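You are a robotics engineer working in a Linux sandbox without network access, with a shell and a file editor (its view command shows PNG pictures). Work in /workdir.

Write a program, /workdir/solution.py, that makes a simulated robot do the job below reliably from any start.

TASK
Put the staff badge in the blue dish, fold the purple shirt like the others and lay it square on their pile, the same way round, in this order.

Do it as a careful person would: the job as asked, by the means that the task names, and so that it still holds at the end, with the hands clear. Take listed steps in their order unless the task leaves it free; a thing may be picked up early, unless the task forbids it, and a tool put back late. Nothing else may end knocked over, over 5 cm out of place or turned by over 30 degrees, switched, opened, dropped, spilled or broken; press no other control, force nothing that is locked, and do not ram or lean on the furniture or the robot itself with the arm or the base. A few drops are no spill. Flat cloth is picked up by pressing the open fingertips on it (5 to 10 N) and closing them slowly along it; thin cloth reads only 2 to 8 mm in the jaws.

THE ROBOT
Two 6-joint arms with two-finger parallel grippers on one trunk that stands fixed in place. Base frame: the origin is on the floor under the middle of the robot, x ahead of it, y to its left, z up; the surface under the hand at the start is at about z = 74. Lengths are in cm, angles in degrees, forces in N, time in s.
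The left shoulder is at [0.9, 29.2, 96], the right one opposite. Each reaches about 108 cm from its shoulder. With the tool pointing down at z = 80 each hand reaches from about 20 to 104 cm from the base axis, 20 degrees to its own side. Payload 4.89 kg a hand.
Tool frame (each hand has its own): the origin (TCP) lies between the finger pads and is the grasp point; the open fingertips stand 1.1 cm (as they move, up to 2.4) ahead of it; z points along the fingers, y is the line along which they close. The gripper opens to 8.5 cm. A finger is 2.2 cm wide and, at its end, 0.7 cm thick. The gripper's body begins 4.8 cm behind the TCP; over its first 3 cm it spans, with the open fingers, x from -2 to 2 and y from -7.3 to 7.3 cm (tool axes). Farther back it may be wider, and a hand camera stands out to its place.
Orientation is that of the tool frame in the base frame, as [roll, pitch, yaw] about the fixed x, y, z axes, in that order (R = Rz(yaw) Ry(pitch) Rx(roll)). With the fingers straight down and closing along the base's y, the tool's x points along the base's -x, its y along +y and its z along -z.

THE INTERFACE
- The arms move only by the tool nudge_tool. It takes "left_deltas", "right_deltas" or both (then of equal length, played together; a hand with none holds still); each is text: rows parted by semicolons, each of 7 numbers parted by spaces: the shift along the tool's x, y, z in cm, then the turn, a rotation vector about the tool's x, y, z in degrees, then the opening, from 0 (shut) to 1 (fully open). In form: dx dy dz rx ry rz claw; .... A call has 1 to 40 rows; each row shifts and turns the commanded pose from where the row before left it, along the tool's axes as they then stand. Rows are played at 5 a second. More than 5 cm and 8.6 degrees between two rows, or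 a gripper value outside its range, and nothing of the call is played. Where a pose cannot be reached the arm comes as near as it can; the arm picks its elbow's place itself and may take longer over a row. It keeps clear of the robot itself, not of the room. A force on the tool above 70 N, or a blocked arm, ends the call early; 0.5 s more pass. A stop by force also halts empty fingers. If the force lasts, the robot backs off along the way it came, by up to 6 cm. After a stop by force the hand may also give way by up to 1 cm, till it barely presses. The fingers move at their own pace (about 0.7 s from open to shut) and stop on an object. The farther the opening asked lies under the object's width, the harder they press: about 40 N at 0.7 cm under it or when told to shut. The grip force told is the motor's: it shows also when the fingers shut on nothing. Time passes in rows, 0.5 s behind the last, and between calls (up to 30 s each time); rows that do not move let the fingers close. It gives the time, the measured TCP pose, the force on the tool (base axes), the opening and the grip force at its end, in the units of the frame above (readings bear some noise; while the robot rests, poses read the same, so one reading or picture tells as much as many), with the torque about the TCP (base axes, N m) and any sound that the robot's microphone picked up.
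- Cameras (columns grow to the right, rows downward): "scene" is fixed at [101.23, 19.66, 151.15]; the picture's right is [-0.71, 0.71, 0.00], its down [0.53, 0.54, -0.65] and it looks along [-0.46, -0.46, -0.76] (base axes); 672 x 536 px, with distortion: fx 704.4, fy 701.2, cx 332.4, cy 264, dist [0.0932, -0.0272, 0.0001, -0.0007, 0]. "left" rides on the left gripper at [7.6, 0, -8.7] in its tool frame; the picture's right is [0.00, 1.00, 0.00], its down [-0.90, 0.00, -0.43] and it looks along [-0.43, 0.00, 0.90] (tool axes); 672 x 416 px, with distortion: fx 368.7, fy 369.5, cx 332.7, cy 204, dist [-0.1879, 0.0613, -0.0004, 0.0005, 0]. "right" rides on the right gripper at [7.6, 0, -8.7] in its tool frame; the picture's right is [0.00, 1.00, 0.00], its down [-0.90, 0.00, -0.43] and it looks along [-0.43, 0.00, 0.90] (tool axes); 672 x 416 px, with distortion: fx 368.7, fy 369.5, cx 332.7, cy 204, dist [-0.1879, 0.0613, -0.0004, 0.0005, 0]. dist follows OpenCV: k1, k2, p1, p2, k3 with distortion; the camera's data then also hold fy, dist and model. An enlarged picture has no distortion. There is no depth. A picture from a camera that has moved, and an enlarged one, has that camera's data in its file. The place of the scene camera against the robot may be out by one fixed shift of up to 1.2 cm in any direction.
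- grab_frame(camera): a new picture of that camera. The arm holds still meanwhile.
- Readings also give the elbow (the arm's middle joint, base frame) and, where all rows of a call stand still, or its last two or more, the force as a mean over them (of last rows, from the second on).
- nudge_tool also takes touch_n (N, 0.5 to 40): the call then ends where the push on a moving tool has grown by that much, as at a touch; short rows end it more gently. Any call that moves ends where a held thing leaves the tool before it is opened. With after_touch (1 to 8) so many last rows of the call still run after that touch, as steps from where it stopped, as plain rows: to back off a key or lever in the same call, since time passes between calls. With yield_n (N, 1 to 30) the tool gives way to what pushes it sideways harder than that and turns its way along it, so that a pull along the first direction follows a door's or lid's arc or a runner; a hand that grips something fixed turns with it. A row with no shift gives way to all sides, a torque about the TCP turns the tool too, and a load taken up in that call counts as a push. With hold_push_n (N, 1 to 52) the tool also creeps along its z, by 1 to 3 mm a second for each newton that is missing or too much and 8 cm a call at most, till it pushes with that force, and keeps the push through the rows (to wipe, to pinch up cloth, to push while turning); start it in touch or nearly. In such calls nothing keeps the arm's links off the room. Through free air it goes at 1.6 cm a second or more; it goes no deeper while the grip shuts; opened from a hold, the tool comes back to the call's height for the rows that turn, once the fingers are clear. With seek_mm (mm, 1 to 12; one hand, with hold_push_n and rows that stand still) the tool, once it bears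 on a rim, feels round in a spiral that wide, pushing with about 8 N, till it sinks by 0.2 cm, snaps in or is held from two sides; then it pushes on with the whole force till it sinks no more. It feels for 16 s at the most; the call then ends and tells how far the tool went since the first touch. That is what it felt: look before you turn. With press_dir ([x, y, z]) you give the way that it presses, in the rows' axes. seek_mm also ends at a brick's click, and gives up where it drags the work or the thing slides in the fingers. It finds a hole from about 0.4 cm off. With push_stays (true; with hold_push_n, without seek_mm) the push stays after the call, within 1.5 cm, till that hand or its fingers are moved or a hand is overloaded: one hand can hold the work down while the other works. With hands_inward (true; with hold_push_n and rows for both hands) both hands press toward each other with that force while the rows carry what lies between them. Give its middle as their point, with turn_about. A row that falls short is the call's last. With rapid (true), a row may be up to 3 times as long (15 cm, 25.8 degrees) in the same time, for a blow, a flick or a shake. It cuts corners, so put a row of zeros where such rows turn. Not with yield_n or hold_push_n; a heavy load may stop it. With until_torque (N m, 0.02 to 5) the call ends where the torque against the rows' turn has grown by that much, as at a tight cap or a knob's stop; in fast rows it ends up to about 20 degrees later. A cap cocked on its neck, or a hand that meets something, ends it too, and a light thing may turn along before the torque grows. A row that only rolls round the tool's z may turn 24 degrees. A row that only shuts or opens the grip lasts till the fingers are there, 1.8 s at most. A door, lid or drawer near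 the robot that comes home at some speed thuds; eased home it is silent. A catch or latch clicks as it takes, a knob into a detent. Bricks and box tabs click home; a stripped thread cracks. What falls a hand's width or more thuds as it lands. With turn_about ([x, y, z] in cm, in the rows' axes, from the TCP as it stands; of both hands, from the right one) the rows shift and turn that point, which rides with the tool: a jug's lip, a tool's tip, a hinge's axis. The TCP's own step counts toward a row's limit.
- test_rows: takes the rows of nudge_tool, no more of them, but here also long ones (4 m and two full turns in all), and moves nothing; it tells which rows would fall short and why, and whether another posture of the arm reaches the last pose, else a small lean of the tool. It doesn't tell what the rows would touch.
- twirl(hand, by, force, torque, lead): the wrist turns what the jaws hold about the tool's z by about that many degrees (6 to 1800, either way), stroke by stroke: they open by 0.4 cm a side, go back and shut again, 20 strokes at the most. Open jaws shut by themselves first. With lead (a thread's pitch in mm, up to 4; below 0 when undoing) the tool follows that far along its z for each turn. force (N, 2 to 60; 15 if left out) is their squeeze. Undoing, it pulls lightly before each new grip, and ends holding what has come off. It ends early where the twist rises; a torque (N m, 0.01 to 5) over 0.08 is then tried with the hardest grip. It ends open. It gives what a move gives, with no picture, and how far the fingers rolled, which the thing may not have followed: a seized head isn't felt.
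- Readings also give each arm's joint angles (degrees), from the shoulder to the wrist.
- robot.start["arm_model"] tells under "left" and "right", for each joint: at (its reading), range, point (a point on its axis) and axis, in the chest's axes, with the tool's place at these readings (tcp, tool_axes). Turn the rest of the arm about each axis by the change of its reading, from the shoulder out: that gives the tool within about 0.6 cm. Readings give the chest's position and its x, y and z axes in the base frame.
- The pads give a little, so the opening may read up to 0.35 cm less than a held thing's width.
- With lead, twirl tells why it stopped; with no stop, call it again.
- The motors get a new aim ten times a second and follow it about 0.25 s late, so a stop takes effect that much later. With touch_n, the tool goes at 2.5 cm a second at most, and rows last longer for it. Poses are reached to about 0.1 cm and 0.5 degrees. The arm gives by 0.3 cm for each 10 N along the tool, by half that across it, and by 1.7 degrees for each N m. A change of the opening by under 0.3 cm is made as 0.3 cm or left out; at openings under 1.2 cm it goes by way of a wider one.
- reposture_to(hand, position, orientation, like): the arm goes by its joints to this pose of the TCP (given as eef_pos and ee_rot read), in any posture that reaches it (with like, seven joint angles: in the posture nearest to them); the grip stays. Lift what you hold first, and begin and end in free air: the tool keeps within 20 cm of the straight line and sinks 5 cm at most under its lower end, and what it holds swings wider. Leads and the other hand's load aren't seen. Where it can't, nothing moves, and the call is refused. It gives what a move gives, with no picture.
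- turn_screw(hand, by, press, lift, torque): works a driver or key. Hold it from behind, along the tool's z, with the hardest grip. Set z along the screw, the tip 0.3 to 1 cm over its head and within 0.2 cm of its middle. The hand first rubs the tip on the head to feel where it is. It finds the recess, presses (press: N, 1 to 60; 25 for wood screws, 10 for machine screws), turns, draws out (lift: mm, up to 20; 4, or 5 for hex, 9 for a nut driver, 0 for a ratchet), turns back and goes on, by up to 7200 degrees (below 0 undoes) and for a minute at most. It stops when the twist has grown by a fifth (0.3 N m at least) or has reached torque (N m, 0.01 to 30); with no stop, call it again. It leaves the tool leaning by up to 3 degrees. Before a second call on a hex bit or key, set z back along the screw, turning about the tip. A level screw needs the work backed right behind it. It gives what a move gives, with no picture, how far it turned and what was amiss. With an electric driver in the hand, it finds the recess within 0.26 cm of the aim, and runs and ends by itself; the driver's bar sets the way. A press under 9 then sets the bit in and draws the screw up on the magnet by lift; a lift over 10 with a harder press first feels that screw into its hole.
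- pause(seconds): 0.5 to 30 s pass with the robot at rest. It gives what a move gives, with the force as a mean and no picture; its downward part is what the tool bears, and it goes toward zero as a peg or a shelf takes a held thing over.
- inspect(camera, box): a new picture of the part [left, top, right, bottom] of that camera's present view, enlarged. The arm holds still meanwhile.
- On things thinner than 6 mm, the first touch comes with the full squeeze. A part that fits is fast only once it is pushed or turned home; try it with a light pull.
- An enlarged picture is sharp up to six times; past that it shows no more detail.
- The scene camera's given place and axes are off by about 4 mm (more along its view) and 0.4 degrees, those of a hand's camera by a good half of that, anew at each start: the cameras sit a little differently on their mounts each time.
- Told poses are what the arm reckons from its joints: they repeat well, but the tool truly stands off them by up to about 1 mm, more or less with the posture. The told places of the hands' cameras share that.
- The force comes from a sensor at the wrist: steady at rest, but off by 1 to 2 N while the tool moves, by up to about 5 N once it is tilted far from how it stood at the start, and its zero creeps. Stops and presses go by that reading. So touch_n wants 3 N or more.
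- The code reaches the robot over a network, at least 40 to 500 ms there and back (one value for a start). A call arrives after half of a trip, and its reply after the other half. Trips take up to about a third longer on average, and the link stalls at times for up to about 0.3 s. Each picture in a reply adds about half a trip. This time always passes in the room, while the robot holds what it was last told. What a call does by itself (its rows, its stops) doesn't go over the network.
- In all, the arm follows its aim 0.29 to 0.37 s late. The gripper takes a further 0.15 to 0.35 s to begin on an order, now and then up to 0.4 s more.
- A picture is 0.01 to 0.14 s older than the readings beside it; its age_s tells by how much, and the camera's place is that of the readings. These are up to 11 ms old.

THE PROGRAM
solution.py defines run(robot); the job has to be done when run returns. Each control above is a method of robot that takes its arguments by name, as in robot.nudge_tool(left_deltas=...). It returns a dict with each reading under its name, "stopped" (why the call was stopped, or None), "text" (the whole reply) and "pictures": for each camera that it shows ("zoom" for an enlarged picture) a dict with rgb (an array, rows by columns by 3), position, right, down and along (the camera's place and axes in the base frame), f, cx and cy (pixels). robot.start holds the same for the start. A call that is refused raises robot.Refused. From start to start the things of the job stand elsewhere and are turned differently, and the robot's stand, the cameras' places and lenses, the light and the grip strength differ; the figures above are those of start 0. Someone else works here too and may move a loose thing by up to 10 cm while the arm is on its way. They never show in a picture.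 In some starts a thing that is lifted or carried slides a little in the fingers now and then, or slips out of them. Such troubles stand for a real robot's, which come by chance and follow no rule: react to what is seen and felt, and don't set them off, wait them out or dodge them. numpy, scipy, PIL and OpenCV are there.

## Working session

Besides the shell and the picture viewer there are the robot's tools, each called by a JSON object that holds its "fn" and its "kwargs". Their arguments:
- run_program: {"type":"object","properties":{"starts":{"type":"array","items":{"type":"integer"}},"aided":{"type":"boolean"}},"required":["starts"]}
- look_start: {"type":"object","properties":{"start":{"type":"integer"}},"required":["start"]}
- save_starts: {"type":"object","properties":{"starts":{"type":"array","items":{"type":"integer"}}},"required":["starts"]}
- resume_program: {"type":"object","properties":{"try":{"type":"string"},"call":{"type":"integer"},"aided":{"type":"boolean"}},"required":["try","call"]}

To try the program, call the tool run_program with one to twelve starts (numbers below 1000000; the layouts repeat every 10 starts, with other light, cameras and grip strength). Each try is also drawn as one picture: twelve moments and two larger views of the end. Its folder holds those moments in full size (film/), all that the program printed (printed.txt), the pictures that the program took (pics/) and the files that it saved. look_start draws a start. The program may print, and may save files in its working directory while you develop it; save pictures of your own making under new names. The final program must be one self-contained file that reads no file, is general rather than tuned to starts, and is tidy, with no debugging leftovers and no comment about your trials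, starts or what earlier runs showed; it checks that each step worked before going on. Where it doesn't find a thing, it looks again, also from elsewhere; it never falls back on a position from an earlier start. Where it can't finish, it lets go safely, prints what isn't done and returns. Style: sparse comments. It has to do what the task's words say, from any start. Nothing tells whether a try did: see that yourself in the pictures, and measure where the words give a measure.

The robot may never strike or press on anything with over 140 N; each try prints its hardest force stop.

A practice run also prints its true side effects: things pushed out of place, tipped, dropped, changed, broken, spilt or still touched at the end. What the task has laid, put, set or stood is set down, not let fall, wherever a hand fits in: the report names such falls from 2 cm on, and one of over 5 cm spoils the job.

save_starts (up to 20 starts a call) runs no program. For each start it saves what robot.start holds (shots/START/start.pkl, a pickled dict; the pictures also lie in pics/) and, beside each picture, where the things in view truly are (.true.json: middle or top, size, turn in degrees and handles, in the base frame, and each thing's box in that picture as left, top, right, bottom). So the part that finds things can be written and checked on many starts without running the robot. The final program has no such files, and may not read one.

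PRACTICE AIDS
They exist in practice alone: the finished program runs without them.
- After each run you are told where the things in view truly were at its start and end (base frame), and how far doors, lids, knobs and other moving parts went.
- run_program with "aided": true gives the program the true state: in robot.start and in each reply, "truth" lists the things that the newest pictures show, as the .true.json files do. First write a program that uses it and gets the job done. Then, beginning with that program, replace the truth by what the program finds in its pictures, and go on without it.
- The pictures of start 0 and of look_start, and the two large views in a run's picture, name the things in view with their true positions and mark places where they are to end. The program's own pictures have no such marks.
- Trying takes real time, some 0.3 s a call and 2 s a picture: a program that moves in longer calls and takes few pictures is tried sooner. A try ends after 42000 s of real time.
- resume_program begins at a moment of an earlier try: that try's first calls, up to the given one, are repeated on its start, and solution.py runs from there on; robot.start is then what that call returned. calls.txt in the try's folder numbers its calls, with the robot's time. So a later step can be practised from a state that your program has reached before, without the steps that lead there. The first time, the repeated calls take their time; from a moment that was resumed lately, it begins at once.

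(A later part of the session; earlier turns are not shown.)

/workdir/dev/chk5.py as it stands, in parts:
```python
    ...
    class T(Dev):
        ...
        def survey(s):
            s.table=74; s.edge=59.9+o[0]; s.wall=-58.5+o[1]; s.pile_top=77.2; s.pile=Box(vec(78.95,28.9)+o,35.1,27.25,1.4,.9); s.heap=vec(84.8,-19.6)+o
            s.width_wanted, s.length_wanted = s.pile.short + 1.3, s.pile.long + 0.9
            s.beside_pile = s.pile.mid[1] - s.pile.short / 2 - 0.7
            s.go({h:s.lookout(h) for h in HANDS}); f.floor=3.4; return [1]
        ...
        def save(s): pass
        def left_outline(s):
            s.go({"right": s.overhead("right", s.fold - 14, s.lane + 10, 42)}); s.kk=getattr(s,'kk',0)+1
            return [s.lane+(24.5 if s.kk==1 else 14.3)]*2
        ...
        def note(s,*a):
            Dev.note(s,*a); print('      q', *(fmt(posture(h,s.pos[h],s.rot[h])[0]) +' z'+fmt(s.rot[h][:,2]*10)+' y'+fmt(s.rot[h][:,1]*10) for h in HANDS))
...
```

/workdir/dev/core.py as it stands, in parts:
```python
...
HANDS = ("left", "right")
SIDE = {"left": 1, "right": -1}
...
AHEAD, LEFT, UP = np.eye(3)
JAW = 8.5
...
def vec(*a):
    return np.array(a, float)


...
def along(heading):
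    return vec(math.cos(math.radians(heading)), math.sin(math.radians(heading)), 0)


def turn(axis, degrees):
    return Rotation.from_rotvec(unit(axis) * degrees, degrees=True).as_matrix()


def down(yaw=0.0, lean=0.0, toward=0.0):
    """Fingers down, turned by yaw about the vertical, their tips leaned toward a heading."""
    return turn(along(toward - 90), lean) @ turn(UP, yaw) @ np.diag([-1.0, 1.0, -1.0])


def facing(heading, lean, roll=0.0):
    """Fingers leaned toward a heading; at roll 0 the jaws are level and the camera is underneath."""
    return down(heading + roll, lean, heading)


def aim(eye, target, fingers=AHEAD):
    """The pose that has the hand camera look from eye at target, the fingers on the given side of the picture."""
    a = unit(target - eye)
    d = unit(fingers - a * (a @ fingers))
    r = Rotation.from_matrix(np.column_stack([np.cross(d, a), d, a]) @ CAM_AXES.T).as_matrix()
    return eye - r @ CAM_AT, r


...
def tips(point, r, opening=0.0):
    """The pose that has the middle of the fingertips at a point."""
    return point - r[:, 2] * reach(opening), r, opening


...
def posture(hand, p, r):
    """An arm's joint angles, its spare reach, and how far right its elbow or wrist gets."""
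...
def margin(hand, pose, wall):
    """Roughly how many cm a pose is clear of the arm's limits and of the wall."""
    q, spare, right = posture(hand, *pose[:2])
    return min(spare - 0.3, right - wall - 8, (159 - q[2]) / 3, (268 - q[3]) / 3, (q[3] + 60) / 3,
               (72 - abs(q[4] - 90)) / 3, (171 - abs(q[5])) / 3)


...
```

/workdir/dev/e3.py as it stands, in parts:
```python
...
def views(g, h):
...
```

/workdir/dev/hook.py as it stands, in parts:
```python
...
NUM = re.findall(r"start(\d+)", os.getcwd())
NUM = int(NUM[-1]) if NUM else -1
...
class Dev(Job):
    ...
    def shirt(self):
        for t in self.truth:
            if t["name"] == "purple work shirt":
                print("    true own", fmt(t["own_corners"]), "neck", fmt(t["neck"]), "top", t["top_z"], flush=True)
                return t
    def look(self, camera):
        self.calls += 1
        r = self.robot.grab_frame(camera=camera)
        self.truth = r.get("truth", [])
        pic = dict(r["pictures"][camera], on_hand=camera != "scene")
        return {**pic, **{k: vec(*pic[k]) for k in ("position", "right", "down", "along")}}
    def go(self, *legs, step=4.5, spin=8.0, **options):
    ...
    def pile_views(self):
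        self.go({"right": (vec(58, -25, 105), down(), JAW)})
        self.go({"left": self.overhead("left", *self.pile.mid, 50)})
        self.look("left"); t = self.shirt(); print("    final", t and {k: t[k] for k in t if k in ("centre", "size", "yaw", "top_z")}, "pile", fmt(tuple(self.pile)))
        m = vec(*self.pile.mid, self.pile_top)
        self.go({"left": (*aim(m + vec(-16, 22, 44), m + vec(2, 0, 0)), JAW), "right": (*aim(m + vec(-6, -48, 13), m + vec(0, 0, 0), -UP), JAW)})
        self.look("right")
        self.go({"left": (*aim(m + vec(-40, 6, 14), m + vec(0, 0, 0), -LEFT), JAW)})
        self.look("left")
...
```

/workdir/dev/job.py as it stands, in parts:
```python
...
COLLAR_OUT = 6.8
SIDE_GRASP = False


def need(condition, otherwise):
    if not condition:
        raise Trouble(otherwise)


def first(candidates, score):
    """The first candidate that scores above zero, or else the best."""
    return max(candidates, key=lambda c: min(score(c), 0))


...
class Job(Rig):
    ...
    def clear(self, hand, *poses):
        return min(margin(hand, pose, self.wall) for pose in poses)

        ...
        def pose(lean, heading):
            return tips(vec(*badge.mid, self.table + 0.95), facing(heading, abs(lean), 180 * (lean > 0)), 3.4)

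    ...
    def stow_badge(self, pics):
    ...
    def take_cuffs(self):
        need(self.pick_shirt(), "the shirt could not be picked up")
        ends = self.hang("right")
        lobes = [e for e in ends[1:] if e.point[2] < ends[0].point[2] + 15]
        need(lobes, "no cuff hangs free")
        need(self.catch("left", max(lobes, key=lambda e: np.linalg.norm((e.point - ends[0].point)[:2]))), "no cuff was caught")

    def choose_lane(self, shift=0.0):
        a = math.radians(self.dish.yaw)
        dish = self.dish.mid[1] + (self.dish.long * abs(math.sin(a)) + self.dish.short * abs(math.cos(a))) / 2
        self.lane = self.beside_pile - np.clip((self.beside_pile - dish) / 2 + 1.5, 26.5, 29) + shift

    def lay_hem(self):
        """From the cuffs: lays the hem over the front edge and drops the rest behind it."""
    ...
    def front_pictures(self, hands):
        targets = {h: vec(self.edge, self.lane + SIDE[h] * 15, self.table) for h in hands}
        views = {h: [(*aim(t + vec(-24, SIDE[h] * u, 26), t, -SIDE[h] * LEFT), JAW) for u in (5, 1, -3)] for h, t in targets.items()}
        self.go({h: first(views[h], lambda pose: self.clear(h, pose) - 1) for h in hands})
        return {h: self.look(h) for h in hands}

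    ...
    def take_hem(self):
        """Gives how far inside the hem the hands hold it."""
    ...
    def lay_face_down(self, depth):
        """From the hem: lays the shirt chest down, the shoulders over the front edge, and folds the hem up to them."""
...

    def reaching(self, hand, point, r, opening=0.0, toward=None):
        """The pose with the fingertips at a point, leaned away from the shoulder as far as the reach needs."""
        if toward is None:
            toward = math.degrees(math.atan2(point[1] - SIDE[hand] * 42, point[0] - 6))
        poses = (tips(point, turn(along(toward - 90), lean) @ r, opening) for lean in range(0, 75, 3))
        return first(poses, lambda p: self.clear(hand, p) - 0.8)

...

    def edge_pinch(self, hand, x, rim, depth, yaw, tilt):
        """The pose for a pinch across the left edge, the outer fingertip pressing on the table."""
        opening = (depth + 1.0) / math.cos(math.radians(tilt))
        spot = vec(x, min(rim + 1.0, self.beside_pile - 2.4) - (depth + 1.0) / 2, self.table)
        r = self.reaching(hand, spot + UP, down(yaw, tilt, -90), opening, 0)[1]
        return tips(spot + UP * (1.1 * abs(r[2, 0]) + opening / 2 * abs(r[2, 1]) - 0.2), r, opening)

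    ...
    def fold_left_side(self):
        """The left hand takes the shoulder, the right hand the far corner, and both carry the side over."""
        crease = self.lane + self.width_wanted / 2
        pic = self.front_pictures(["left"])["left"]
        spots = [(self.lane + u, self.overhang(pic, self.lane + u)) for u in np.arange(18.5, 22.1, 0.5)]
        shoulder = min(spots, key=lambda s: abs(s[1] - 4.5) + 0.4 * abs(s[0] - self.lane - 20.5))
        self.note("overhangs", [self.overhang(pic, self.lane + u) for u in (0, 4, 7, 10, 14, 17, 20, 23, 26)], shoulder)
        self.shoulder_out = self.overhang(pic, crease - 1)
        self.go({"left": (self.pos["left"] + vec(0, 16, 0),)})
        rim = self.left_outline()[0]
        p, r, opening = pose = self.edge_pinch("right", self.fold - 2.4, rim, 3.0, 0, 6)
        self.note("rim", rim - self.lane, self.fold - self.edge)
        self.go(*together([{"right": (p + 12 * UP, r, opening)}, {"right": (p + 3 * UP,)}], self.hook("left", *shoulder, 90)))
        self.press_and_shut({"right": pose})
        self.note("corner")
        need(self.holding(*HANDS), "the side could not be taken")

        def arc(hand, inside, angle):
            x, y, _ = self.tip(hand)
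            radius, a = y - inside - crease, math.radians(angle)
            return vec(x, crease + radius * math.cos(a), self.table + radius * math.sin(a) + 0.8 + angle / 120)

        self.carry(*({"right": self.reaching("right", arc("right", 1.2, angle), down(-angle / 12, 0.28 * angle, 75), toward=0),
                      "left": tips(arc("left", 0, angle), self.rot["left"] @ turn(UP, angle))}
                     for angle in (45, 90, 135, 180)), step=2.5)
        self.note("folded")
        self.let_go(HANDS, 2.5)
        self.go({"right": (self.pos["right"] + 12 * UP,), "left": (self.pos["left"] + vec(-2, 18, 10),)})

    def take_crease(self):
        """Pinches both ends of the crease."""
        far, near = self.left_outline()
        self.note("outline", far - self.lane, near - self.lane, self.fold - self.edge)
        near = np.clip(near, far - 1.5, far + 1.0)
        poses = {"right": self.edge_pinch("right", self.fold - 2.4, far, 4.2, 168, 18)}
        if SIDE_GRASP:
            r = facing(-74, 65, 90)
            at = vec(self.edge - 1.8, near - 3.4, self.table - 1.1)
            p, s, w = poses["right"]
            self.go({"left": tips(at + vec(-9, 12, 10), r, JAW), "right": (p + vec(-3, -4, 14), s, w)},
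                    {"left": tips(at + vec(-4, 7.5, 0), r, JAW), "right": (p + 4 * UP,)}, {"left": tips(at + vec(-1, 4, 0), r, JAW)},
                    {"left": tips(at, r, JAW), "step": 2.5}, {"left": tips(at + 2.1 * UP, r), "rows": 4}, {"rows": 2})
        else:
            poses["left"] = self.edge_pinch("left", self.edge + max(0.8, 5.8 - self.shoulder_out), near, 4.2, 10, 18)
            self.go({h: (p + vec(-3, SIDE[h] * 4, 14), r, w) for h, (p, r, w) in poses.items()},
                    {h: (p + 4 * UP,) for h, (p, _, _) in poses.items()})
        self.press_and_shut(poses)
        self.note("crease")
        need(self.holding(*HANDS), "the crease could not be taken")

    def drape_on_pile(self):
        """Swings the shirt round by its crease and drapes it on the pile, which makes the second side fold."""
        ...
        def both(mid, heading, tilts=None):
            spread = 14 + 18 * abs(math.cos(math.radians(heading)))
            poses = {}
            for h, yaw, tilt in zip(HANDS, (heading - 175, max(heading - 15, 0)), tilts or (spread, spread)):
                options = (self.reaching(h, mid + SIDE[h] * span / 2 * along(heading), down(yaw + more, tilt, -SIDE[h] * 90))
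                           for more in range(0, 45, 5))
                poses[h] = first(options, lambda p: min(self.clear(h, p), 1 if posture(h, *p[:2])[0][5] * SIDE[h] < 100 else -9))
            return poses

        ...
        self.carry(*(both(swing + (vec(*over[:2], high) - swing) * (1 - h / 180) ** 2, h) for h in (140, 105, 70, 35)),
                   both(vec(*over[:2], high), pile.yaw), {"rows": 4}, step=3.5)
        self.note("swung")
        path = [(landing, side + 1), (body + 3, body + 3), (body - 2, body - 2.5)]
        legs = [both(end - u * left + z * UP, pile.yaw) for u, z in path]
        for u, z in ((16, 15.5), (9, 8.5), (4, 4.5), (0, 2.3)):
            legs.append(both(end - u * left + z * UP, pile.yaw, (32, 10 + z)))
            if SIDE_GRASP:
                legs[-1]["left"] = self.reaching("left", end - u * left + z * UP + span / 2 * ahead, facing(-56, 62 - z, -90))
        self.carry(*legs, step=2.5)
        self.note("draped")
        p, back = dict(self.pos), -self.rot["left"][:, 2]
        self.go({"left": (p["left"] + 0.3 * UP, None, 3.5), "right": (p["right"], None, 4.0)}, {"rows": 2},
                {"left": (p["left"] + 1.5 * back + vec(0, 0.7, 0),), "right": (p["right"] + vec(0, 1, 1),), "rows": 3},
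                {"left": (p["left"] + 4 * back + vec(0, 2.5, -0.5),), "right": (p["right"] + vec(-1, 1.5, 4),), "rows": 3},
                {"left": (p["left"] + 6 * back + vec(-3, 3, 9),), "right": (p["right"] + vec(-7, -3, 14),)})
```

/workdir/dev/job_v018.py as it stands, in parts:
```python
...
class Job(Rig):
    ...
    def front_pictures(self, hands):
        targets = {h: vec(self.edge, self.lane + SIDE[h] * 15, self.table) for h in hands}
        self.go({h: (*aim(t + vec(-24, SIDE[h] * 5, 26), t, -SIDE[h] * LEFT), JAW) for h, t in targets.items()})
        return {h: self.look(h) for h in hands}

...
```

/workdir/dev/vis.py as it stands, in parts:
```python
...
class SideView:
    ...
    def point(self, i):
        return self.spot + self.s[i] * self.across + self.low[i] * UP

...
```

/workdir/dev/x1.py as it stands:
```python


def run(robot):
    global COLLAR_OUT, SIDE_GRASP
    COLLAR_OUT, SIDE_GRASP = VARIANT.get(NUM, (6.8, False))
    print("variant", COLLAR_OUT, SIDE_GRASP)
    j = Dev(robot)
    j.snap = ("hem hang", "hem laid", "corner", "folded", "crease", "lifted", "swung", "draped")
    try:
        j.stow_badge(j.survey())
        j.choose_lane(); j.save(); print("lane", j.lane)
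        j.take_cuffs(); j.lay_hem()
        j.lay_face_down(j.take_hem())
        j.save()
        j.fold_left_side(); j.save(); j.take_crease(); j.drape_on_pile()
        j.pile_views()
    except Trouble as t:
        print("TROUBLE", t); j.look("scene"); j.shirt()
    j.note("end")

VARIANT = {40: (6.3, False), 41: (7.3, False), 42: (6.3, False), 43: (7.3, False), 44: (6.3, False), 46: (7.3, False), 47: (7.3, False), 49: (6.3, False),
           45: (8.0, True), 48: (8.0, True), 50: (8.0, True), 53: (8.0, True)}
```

```bash
cd /workdir/dev; python3 - <<'E'
s=open('job.py').read()
def rep(a,b,n=1):
    global s
    assert s.count(a)>=1,a
    s=s.replace(a,b) if n==0 else s.replace(a,b,n)
def cut(a,b,new):
    global s
    i=s.index(a); j=s.index(b,i) if b else len(s)
    s=s[:i]+new+s[j:]
cut("    def reaching","    def left_outline",'''    def reaching(self, hand, point, yaw, tilt, side, opening=0.0, toward=None):
        """The pose down(yaw, tilt, side) at a point, leaned and turned back as far as the arm's reach and wrist need."""
        def score(pose):
            wound = posture(hand, *pose[:2])[0][5] * SIDE[hand] < -100 < -yaw + 10
            return self.clear(hand, pose) - 0.8 - 99 * (yaw > 90 and posture(hand, *pose[:2])[0][5] * SIDE[hand] < -60)

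        if toward is None:
            toward = math.degrees(math.atan2(point[1] - SIDE[hand] * 42, point[0] - 6))
        return first((tips(point, turn(along(toward - 90), lean) @ down(yaw - less, tilt, side), opening)
                      for lean in range(0, 75, 3) for less in range(0, 50 if yaw > 90 else 1, 4)), score)

'''.replace("            wound = posture(hand, *pose[:2])[0][5] * SIDE[hand] < -100 < -yaw + 10\n",""))
rep("r = self.reaching(hand, spot + UP, down(yaw, tilt, -90), opening, 0)[1]","r = self.reaching(hand, spot + UP, yaw, tilt, -90, opening, 0)[1]")
rep('arc("right", 1.2, angle), down(-angle / 12, 0.28 * angle, 75), toward=0)','arc("right", 1.2, angle), -angle / 12, 0.28 * angle, 75, toward=0)')
rep("near, 4.2, 10, 18)","near, 4.2, 165, 26)")
rep("far, 4.2, 168, 18)","far, 4.2, 168, 14)")
cut("            poses = {}\n            for h, yaw","        high = ",'''            yaws = (max(heading - 180, -150) if SIDE_GRASP else max(heading - 20, pile.yaw), max(heading - 20, pile.yaw))
            return {h: self.reaching(h, mid + SIDE[h] * span / 2 * along(heading), yaw, tilt, -SIDE[h] * 90)
                    for h, yaw, tilt in zip(HANDS, yaws, tilts or (spread, spread))}

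''')
rep('''legs[-1]["left"] = self.reaching("left", end - u * left + z * UP + span / 2 * ahead, facing(-56, 62 - z, -90))''',
'''legs[-1]["left"] = self.reaching("left", end - u * left + z * UP + span / 2 * ahead, -146, 62 - z, -56)''')
rep('''    return max(candidates, key=lambda c: min(score(c), 0))''','''    best, top = None, -math.inf
    for candidate in candidates:
        value = score(candidate)
        if value > 0:
            return candidate
        if value > top:
            best, top = candidate, value
    return best''')
open('job.py','w').write(s)
h=open('hook.py').read()
h=h.replace("m + vec(-6, -48, 13), m + vec(0, 0, 0), -UP)","m + vec(-22, -42, 14), m + vec(0, 0, 0), -UP)")
open('hook.py','w').write(h)
E
cat core.py vis.py job.py hook.py x1.py > ../solution.py; python3 chk5.py 42 | tail -22; python3 chk5.py
```

```text
      q (44.1 67.3 89.3 219.7 130.8 -71.7) z(9.4 -0.0 -3.4) y(3.4 -0.0 9.4) (-0.3 66.9 57.8 141.7 41.8 22.3) z(2.0 7.4 -6.4) y(1.6 6.2 7.7)
#67 t144 r1 outline 14.3 14.3 29.7 || l (54.8 9.1 89.0) w2.50 F(0.0 0.0 0.0) | r (74.0 -6.9 106.1) w8.50 F(0.0 0.0 0.0)
      q (34.8 41.7 129.5 237.3 122.5 -76.6) z(9.4 -0.0 -3.4) y(3.4 -0.0 9.4) (17.1 38.9 47.6 85.4 89.7 17.1) z(-0.2 0.0 -10.0) y(0.0 10.0 0.0)
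    WARN #68 near row 34/36 (1.5 cam w2)
    WARN #69 near row 8/9 (1.7 cam w2)
#69 t155 r1 pressed || l (66.2 -4.2 75.1) w5.79 F(0.0 0.0 0.0) | r (92.2 -4.2 74.6) w5.36 F(0.0 0.0 0.0)
      q (18.9 46.8 88.9 144.7 65.5 165.8) z(-0.0 -4.4 -9.0) y(-5.7 -7.4 3.6) (20.5 78.2 22.2 109.5 108.3 -147.1) z(2.5 -2.4 -9.4) y(-2.6 -9.5 1.7)
    WARN #70 near row 0/1 (1.7 cam w2)
#70 t156 r1 crease || l (66.2 -4.4 74.8) w0.30 F(0.0 0.0 0.0) | r (92.3 -4.3 74.4) w0.30 F(0.0 0.0 0.0)
      q (18.9 46.6 88.9 144.5 65.5 165.8) z(-0.0 -4.4 -9.0) y(-5.7 -7.4 3.6) (20.5 78.1 22.2 109.4 108.3 -147.1) z(2.5 -2.4 -9.4) y(-2.6 -9.5 1.7)
    WARN #72 near row 2/15 (1.5 w3 w2)
#72 t160 r1 lifted || l (63.6 -13.2 110.6) w0.30 F(0.0 0.0 0.0) | r (88.9 -17.6 110.6) w0.30 F(0.0 0.0 0.0)
      q (24.6 29.2 64.2 107.9 61.4 166.3) z(0.0 -5.3 -8.5) y(-6.7 -6.3 3.9) (-2.3 52.1 22.2 75.7 57.3 -152.7) z(0.4 5.4 -8.4) y(-4.8 -7.3 -4.9)
#74 t167 r1 swung || l (94.5 22.0 128.2) w0.30 F(0.0 0.0 0.0) | r (69.0 21.4 128.2) w0.30 F(0.0 0.0 0.0)
      q (-7.8 43.9 27.0 102.1 46.2 -4.2) z(4.6 -6.3 -6.2) y(3.2 7.7 -5.5) (27.2 41.8 26.4 99.5 57.6 31.9) z(1.5 6.8 -7.2) y(-1.4 7.4 6.6)
#76 t175 r2 draped || l (94.2 35.0 79.5) w0.30 F(0.0 0.0 0.0) | r (68.6 34.4 79.5) w0.30 F(0.0 0.0 0.0)
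      q (-13.3 67.8 34.9 94.5 59.0 -14.2) z(-0.0 -5.3 -8.5) y(-0.2 8.5 -5.3) (39.9 75.1 22.7 114.7 79.0 39.5) z(1.0 3.3 -9.4) y(-0.5 9.4 3.3)
    final None pile ((84.0 23.9) 35.1 27.2 1.4 0.9)
    WARN #82 right row 32/33 m -1.5 (66.5 -9.4 85.1) (-2.3 71.9 90.3 272.6 26.8 -161.7) spare 24.0 right -44.1
#85 t196 r2 end || l (54.9 25.6 87.4) w8.50 F(0.0 0.0 0.0) | r (67.0 -8.5 85.2) w8.50 F(0.0 0.0 0.0)
      q (20.4 46.4 136.3 249.7 126.4 -81.8) z(9.0 3.0 -3.2) y(3.3 0.0 9.4) (-2.3 71.9 90.3 272.6 26.8 -161.7) z(4.6 8.7 1.6) y(8.9 -4.6 -0.0)

40 196
    WARN #82 right row 32/33 m -2.3 (61.5 -4.4 85.1) (3.8 70.7 97.2 274.9 32.6 -165.6) spare 27.6 right -39.3
41 197
    WARN #82 right row 32/33 m -2.3 (61.5 -4.4 85.1) (3.8 70.7 97.2 274.9 32.6 -165.6) spare 27.6 right -39.3
42 196
    WARN #68 near row 34/36 (1.5 cam w2)
    WARN #69 near row 8/9 (1.7 cam w2)
    WARN #70 near row 0/1 (1.7 cam w2)
    WARN #72 near row 2/15 (1.5 w3 w2)
    WARN #82 right row 32/33 m -1.5 (66.5 -9.4 85.1) (-2.3 71.9 90.3 272.6 26.8 -161.7) spare 24.0 right -44.1
43 197
    WARN #82 right row 32/33 m -5.6 (66.5 -19.4 85.1) (-14.1 70.8 89.7 284.7 16.2 -146.9) spare 23.8 right -55.0
44 197
    WARN #36 near row 13/14 (-0.1 w3 w3)
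    WARN #39 near row 0/2 (-0.1 w3 w3)
    WARN #40 near row 0/14 (2.1 w3 w3)
    WARN #45 near row 11/12 (-0.1 w3 w3)
    WARN #48 near row 0/23 (2.8 w3 w3)
    WARN #82 right row 32/33 m -5.9 (61.5 -14.4 85.1) (-9.2 69.6 99.4 285.6 20.5 -154.9) spare 28.8 right -49.5
46 195
    WARN #32 right row 19/20 m -0.7 (70.1 -59.3 135.4) (-29.7 -0.3 86.5 140.8 82.1 -5.6) spare 22.2 right -61.2
    WARN #34 right row 8/23 m -0.9 (77.1 -58.5 111.9) (-25.0 16.0 103.5 174.4 85.9 -2.9) spare 31.0 right -61.4
    WARN #36 near row 13/14 (-4.9 w3 w3)
    WARN #39 near row 0/2 (-4.9 w3 w3)
    WARN #40 near row 0/14 (-2.4 w3 w3)
    WARN #45 near row 11/12 (-4.9 w3 w3)
    WARN #48 near row 0/23 (-1.1 w3 w3)
    WARN #82 right row 32/33 m -5.9 (61.5 -14.4 85.1) (-9.2 69.6 99.4 285.6 20.5 -154.9) spare 28.8 right -49.5
47 198
    WARN #72 near row 2/15 (2.8 w3 w2)
    WARN #82 right row 32/33 m -1.5 (66.5 -9.4 85.1) (-2.3 71.9 90.3 272.6 26.8 -161.7) spare 24.0 right -44.1
49 198
    WARN #36 near row 13/14 (-0.1 w3 w3)
    WARN #39 near row 0/2 (-0.1 w3 w3)
    WARN #40 near row 0/14 (2.1 w3 w3)
    WARN #45 near row 11/12 (-0.1 w3 w3)
    WARN #48 near row 0/23 (2.8 w3 w3)
    WARN #82 right row 32/33 m -5.9 (61.5 -14.4 85.1) (-9.2 69.6 99.4 285.6 20.5 -154.9) spare 28.8 right -49.5
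45 200
    WARN #78 left row 11/12 m -1.2 (83.5 49.1 92.7) (-31.3 41.0 86.5 132.1 30.4 -174.7) spare 22.2 right 56.5
    WARN #82 right row 32/33 m -2.3 (61.5 -4.4 85.1) (3.8 70.7 97.2 274.9 32.6 -165.6) spare 27.6 right -39.3
48 199
    WARN #32 right row 19/20 m -0.7 (70.1 -59.3 135.4) (-29.7 -0.3 86.5 140.8 82.1 -5.6) spare 22.2 right -61.2
    WARN #34 right row 8/23 m -0.9 (77.1 -58.5 111.9) (-25.0 16.0 103.5 174.4 85.9 -2.9) spare 31.0 right -61.4
    WARN #36 near row 13/14 (-4.9 w3 w3)
    WARN #39 near row 0/2 (-4.9 w3 w3)
    WARN #40 near row 0/14 (-2.4 w3 w3)
    WARN #45 near row 11/12 (-4.9 w3 w3)
    WARN #48 near row 0/23 (-1.1 w3 w3)
    WARN #82 right row 32/33 m -5.9 (61.5 -14.4 85.1) (-9.2 69.6 99.4 285.6 20.5 -154.9) spare 28.8 right -49.5
50 198
    WARN #78 left row 11/12 m -1.2 (83.5 49.1 92.7) (-31.3 41.0 86.5 132.1 30.4 -174.7) spare 22.2 right 56.5
    WARN #82 right row 32/33 m -2.3 (61.5 -4.4 85.1) (3.8 70.7 97.2 274.9 32.6 -165.6) spare 27.6 right -39.3
53 201
    WARN #82 right row 32/33 m -5.6 (66.5 -19.4 85.1) (-14.1 70.8 89.7 284.7 16.2 -146.9) spare 23.8 right -55.0
```

```bash
cd /workdir/dev; python3 - <<'E'
s=open('job.py').read()
def rep(a,b,n=1):
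    global s
    assert s.count(a)>=1,a
    s=s.replace(a,b) if n==0 else s.replace(a,b,n)
rep('''        views = {h: [(*aim(t + vec(-24, SIDE[h] * u, 26), t, -SIDE[h] * LEFT), JAW) for u in (5, 1, -3)] for h, t in targets.items()}
        self.go({h: first(views[h], lambda pose: self.clear(h, pose) - 1) for h in hands})''',
'''        self.go({h: (*aim(t + vec(-24, SIDE[h] * 5, 26), t, -SIDE[h] * LEFT), JAW) for h, t in targets.items()})''')
rep("def edge_pinch(self, hand, x, rim, depth, yaw, tilt):","def edge_pinch(self, hand, x, rim, depth, yaw, tilt, side=-90):")
rep("yaw, tilt, -90, opening, 0)[1]","yaw, tilt, side, opening, 0)[1]")
rep("near, 4.2, 165, 26)","near, 4.6, 166, 19, -62)")
rep("far, 4.2, 168, 14)","far, 4.2, 168, 14)")
rep("range(0, 50 if yaw > 90 else 1, 4)","range(0, 50 if yaw > 90 else 1, 3)")
open('job.py','w').write(s)
c=open('core.py').read().replace("(171 - abs(q[5]))","(174 - abs(q[5]))"); open('core.py','w').write(c)
h=open('hook.py').read()
h=h.replace("m + vec(-22, -42, 14), m + vec(0, 0, 0), -UP)","m + vec(-28, -36, 17), m + vec(0, 0, 0), LEFT)")
h=h.replace('''        self.go({"left": (*aim(m + vec(-40, 6, 14)''','''        self.go({"right": (vec(58, -25, 105), down(), JAW)})
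        self.go({"left": (*aim(m + vec(-40, 6, 14)''')
open('hook.py','w').write(h)
E
cat core.py vis.py job.py hook.py x1.py > ../solution.py; python3 chk5.py 42 43 40| grep -A1 -E "pressed|lifted|swung|draped"; python3 chk5.py
```

```text
#60 t131 r1 pressed || l (64.3 3.6 74.4) w0.30 F(0.0 0.0 0.0) | r (92.2 5.2 74.4) w4.02 F(0.0 0.0 0.0)
      q (33.8 66.3 104.7 237.4 121.5 102.9) z(9.4 -0.0 -3.4) y(-3.4 0.0 -9.4) (25.0 79.8 22.6 122.0 105.4 23.6) z(4.0 -1.0 -9.1) y(0.4 9.9 -1.0)
--
#69 t155 r1 pressed || l (66.2 -4.4 74.6) w5.92 F(0.0 0.0 0.0) | r (92.2 -4.2 74.6) w5.36 F(0.0 0.0 0.0)
      q (23.4 46.3 90.8 152.2 78.3 169.9) z(1.5 -2.9 -9.5) y(-5.9 -8.0 1.5) (20.5 78.2 22.2 109.5 108.3 -147.1) z(2.5 -2.4 -9.4) y(-2.6 -9.5 1.7)
--
#72 t160 r1 lifted || l (63.7 -13.2 110.3) w0.30 F(0.0 0.0 0.0) | r (88.9 -17.7 110.3) w0.30 F(0.0 0.0 0.0)
      q (24.7 29.4 64.4 108.3 61.4 169.4) z(0.0 -5.3 -8.5) y(-6.3 -6.6 4.1) (-2.4 51.8 23.2 76.4 57.3 -152.8) z(0.4 5.4 -8.4) y(-4.8 -7.3 -4.9)
#74 t167 r1 swung || l (94.5 22.0 128.2) w0.30 F(0.0 0.0 0.0) | r (69.0 21.4 128.2) w0.30 F(0.0 0.0 0.0)
      q (-7.6 47.3 18.9 94.2 47.2 -4.6) z(4.3 -6.3 -6.5) y(2.9 7.8 -5.6) (27.2 41.8 26.4 99.5 57.6 31.9) z(1.5 6.8 -7.2) y(-1.4 7.4 6.6)
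#76 t174 r2 draped || l (94.2 35.0 79.5) w0.30 F(0.0 0.0 0.0) | r (68.6 34.4 79.5) w0.30 F(0.0 0.0 0.0)
      q (-13.3 67.6 35.2 94.6 59.0 -14.2) z(-0.0 -5.3 -8.5) y(-0.2 8.5 -5.3) (39.9 75.1 22.7 114.7 79.0 39.5) z(1.0 3.3 -9.4) y(-0.5 9.4 3.3)
--
#60 t133 r3 pressed || l (64.3 -6.4 74.4) w0.30 F(0.0 0.0 0.0) | r (91.2 -4.8 74.2) w4.02 F(0.0 0.0 0.0)
      q (42.3 68.7 91.6 224.1 129.2 107.3) z(9.4 0.0 -3.4) y(-3.4 0.0 -9.4) (17.7 75.1 26.6 108.5 98.4 17.7) z(1.6 -1.0 -9.8) y(0.2 9.9 -1.0)
--
#69 t157 r3 pressed || l (66.2 -14.4 74.5) w5.92 F(0.0 0.0 0.0) | r (91.2 -14.2 74.5) w5.36 F(0.0 0.0 0.0)
      q (30.7 52.8 77.6 146.7 80.3 171.1) z(1.5 -2.9 -9.5) y(-6.7 -7.4 1.2) (13.6 74.8 25.8 100.1 104.3 -154.0) z(0.5 -2.4 -9.7) y(-2.2 -9.5 2.3)
--
#72 t162 r3 lifted || l (63.7 -23.3 110.2) w0.30 F(0.0 0.0 0.0) | r (87.8 -27.6 110.2) w0.30 F(0.0 0.0 0.0)
      q (31.7 40.1 48.1 106.1 63.4 170.9) z(0.0 -5.3 -8.5) y(-7.1 -6.0 3.7) (-9.1 51.3 21.9 67.7 58.7 -160.7) z(-0.0 5.3 -8.5) y(-5.0 -7.4 -4.6)
#74 t169 r3 swung || l (93.4 12.0 128.2) w0.30 F(0.0 0.0 0.0) | r (69.0 11.4 128.2) w0.30 F(0.0 0.0 0.0)
      q (-0.9 47.9 20.1 100.9 47.4 4.2) z(4.1 -6.7 -6.2) y(2.9 7.4 -6.1) (21.0 37.2 27.7 83.5 58.4 23.5) z(0.7 5.9 -8.1) y(-0.7 8.1 5.8)
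#76 t177 r3 draped || l (93.1 25.0 79.5) w0.30 F(0.0 0.0 0.0) | r (68.6 24.4 79.5) w0.30 F(0.0 0.0 0.0)
      q (-6.9 65.0 41.5 102.2 58.3 -6.8) z(0.0 -5.3 -8.5) y(-0.2 8.5 -5.3) (35.3 64.6 40.2 111.9 80.0 34.5) z(0.0 2.1 -9.8) y(-0.2 9.8 2.1)
--
#60 t131 r4 pressed || l (59.3 6.1 74.4) w0.30 F(0.0 0.0 0.0) | r (87.2 9.1 74.3) w4.02 F(0.0 0.0 0.0)
      q (34.7 65.6 113.0 244.7 122.4 103.3) z(9.4 -0.0 -3.4) y(-3.4 -0.0 -9.4) (27.9 78.2 23.1 114.5 103.7 27.2) z(3.1 -1.0 -9.5) y(0.3 9.9 -1.0)
--
#69 t154 r5 pressed || l (61.2 -1.9 74.6) w5.92 F(0.0 0.0 0.0) | r (87.2 -1.7 74.5) w5.36 F(0.0 0.0 0.0)
      q (23.1 41.4 101.5 157.9 78.2 169.7) z(1.5 -2.9 -9.5) y(-5.9 -8.0 1.5) (22.3 77.6 20.2 97.9 105.2 -145.0) z(1.0 -2.4 -9.6) y(-2.3 -9.5 2.1)
--
#72 t160 r5 lifted || l (58.7 -10.7 110.3) w0.30 F(0.0 0.0 0.0) | r (83.8 -15.2 110.3) w0.30 F(0.0 0.0 0.0)
      q (24.5 21.4 76.2 111.9 61.4 169.2) z(0.0 -5.3 -8.5) y(-6.3 -6.6 4.1) (-0.4 42.9 38.5 81.2 58.3 -150.5) z(-0.0 5.3 -8.5) y(-5.0 -7.4 -4.6)
#74 t167 r5 swung || l (89.4 27.0 128.2) w0.30 F(0.0 0.0 0.0) | r (64.0 26.4 128.2) w0.30 F(0.0 0.0 0.0)
      q (-10.9 42.7 20.3 79.2 50.1 -10.5) z(3.3 -5.9 -7.4) y(2.0 8.1 -5.5) (32.4 44.1 21.2 96.1 60.2 37.1) z(1.1 6.6 -7.5) y(-1.0 7.5 6.5)
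#76 t174 r5 draped || l (89.1 40.0 79.5) w0.30 F(0.0 0.0 0.0) | r (63.6 39.4 79.5) w0.30 F(0.0 0.0 0.0)
      q (-17.5 59.0 51.8 100.2 59.6 -19.0) z(0.0 -5.3 -8.5) y(-0.2 8.5 -5.3) (44.0 74.4 25.9 120.8 79.0 43.9) z(1.2 3.8 -9.2) y(-0.6 9.3 3.7)
40 196

41 198

42 196
    WARN #68 near row 32/35 (1.2 cam w2)
    WARN #69 near row 0/9 (2.1 cam w2)
    WARN #70 near row 0/1 (2.1 cam w2)
    WARN #72 near row 0/15 (2.1 cam w2)
43 198

44 197

46 195
    WARN #32 right row 19/20 m -0.7 (70.1 -59.3 135.4) (-29.7 -0.3 86.5 140.8 82.1 -5.6) spare 22.2 right -61.2
    WARN #34 right row 8/23 m -0.9 (77.1 -58.5 111.9) (-25.0 16.0 103.5 174.4 85.9 -2.9) spare 31.0 right -61.4
    WARN #36 right row 13/14 m -0.8 (43.1 -39.8 92.2) (-11.1 -3.9 161.4 202.2 99.8 -98.2) spare 68.1 right -44.3
    WARN #45 right row 11/12 m -0.8 (43.1 -39.8 92.2) (-11.1 -3.9 161.4 202.2 99.8 -98.2) spare 68.1 right -44.3
47 198

49 198

45 200

48 200
    WARN #32 right row 19/20 m -0.7 (70.1 -59.3 135.4) (-29.7 -0.3 86.5 140.8 82.1 -5.6) spare 22.2 right -61.2
    WARN #34 right row 8/23 m -0.9 (77.1 -58.5 111.9) (-25.0 16.0 103.5 174.4 85.9 -2.9) spare 31.0 right -61.4
    WARN #36 right row 13/14 m -0.8 (43.1 -39.8 92.2) (-11.1 -3.9 161.4 202.2 99.8 -98.2) spare 68.1 right -44.3
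    WARN #45 right row 11/12 m -0.8 (43.1 -39.8 92.2) (-11.1 -3.9 161.4 202.2 99.8 -98.2) spare 68.1 right -44.3
50 199

53 201
```

```bash
cd /workdir/dev; python3 - <<'E'
s=open('job.py').read()
def rep(a,b,n=1):
    global s
    assert s.count(a)>=1,a
    s=s.replace(a,b) if n==0 else s.replace(a,b,n)
rep("SIDE_GRASP = False","SIDE_GRASP = False\nLOW = False")
rep("near, 4.6, 166, 19, -62)","near, *((4.2, 6, 19, -62) if LOW else (4.6, 166, 19, -66)))")
rep("max(heading - 180, -150) if SIDE_GRASP else","max(heading - 180, -150) if SIDE_GRASP or LOW else")
open('job.py','w').write(s)
open('x1.py','w').write('''

def run(robot):
    global COLLAR_OUT, SIDE_GRASP, LOW
    COLLAR_OUT, mode = VARIANT.get(NUM, (6.8, "high"))
    SIDE_GRASP, LOW = mode == "side", mode == "low"
    print("variant", COLLAR_OUT, mode)
    j = Dev(robot)
    j.snap = ("hem hang", "hem laid", "corner", "folded", "crease", "lifted", "swung", "draped")
    try:
        j.stow_badge(j.survey())
        j.choose_lane(); j.save(); print("lane", j.lane)
        j.take_cuffs(); j.lay_hem()
        j.lay_face_down(j.take_hem())
        j.save()
        j.fold_left_side(); j.save(); j.take_crease(); j.drape_on_pile()
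        j.pile_views()
    except Trouble as t:
        print("TROUBLE", t); j.look("scene"); j.shirt()
    j.note("end")

VARIANT = {40: (6.3, "high"), 41: (7.3, "high"), 42: (7.0, "high"), 43: (7.3, "high"), 44: (6.3, "high"), 46: (7.3, "high"),
           47: (7.3, "low"), 49: (6.3, "low"), 51: (6.8, "low"),
           45: (8.0, "side"), 48: (8.0, "side"), 53: (8.0, "side")}
''')
E
cat core.py vis.py job.py hook.py x1.py > ../solution.py; python3 chk5.py 47 | grep -A1 -E "pressed|lifted|swung|draped"; python3 chk5.py | grep -v '^$'
```

```text
#60 t133 r1 pressed || l (64.3 1.1 74.4) w0.30 F(0.0 0.0 0.0) | r (91.2 4.1 74.3) w4.02 F(0.0 0.0 0.0)
      q (36.2 66.7 101.7 234.1 123.7 104.0) z(9.4 0.0 -3.4) y(-3.4 0.0 -9.4) (23.9 80.2 19.1 113.5 102.7 23.3) z(3.1 -1.0 -9.5) y(0.3 9.9 -1.0)
--
#69 t154 r1 pressed || l (66.2 -6.7 74.8) w5.50 F(0.0 0.0 0.0) | r (91.2 -6.7 74.6) w5.36 F(0.0 0.0 0.0)
      q (25.2 47.3 88.1 150.9 78.7 32.7) z(1.5 -2.9 -9.5) y(-0.8 9.5 -3.0) (18.7 77.9 20.8 102.7 106.1 -148.8) z(1.5 -2.4 -9.6) y(-2.4 -9.5 2.0)
--
#72 t159 r1 lifted || l (63.7 -15.7 110.4) w0.30 F(0.0 0.0 0.0) | r (87.8 -20.0 110.4) w0.30 F(0.0 0.0 0.0)
      q (26.5 31.7 60.8 108.0 61.9 20.4) z(-0.0 -5.3 -8.5) y(1.7 8.4 -5.2) (-3.8 52.4 20.6 70.6 58.4 -154.4) z(-0.0 5.3 -8.5) y(-5.0 -7.4 -4.6)
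#74 t167 r1 swung || l (93.4 22.0 128.2) w0.30 F(0.0 0.0 0.0) | r (69.0 21.4 128.2) w0.30 F(0.0 0.0 0.0)
      q (-7.7 43.8 25.2 97.0 47.1 -156.1) z(4.3 -6.3 -6.5) y(1.5 -6.6 7.4) (27.2 41.8 26.4 99.5 57.6 31.9) z(1.5 6.8 -7.2) y(-1.4 7.4 6.6)
#76 t174 r1 draped || l (93.1 35.0 79.5) w0.30 F(0.0 0.0 0.0) | r (68.6 34.4 79.5) w0.30 F(0.0 0.0 0.0)
      q (-13.5 65.4 39.7 96.8 59.0 -165.8) z(-0.0 -5.3 -8.5) y(5.0 -7.3 4.6) (39.9 75.1 22.7 114.7 78.9 39.5) z(1.0 3.3 -9.4) y(-0.5 9.4 3.3)
40 196
41 198
42 196
    WARN #68 near row 32/35 (1.2 cam w2)
    WARN #69 near row 0/9 (1.7 w3 w2)
    WARN #70 near row 0/1 (1.7 w3 w2)
    WARN #72 near row 2/15 (1.5 w3 w2)
43 198
44 197
46 195
    WARN #32 right row 19/20 m -0.7 (70.1 -59.3 135.4) (-29.7 -0.3 86.5 140.8 82.1 -5.6) spare 22.2 right -61.2
    WARN #34 right row 8/23 m -0.9 (77.1 -58.5 111.9) (-25.0 16.0 103.5 174.4 85.9 -2.9) spare 31.0 right -61.4
    WARN #36 right row 13/14 m -0.8 (43.1 -39.8 92.2) (-11.1 -3.9 161.4 202.2 99.8 -98.2) spare 68.1 right -44.3
    WARN #45 right row 11/12 m -0.8 (43.1 -39.8 92.2) (-11.1 -3.9 161.4 202.2 99.8 -98.2) spare 68.1 right -44.3
47 198
49 199
51 198
45 200
48 200
    WARN #32 right row 19/20 m -0.7 (70.1 -59.3 135.4) (-29.7 -0.3 86.5 140.8 82.1 -5.6) spare 22.2 right -61.2
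    WARN #34 right row 8/23 m -0.9 (77.1 -58.5 111.9) (-25.0 16.0 103.5 174.4 85.9 -2.9) spare 31.0 right -61.4
    WARN #36 right row 13/14 m -0.8 (43.1 -39.8 92.2) (-11.1 -3.9 161.4 202.2 99.8 -98.2) spare 68.1 right -44.3
    WARN #45 right row 11/12 m -0.8 (43.1 -39.8 92.2) (-11.1 -3.9 161.4 202.2 99.8 -98.2) spare 68.1 right -44.3
53 201
```

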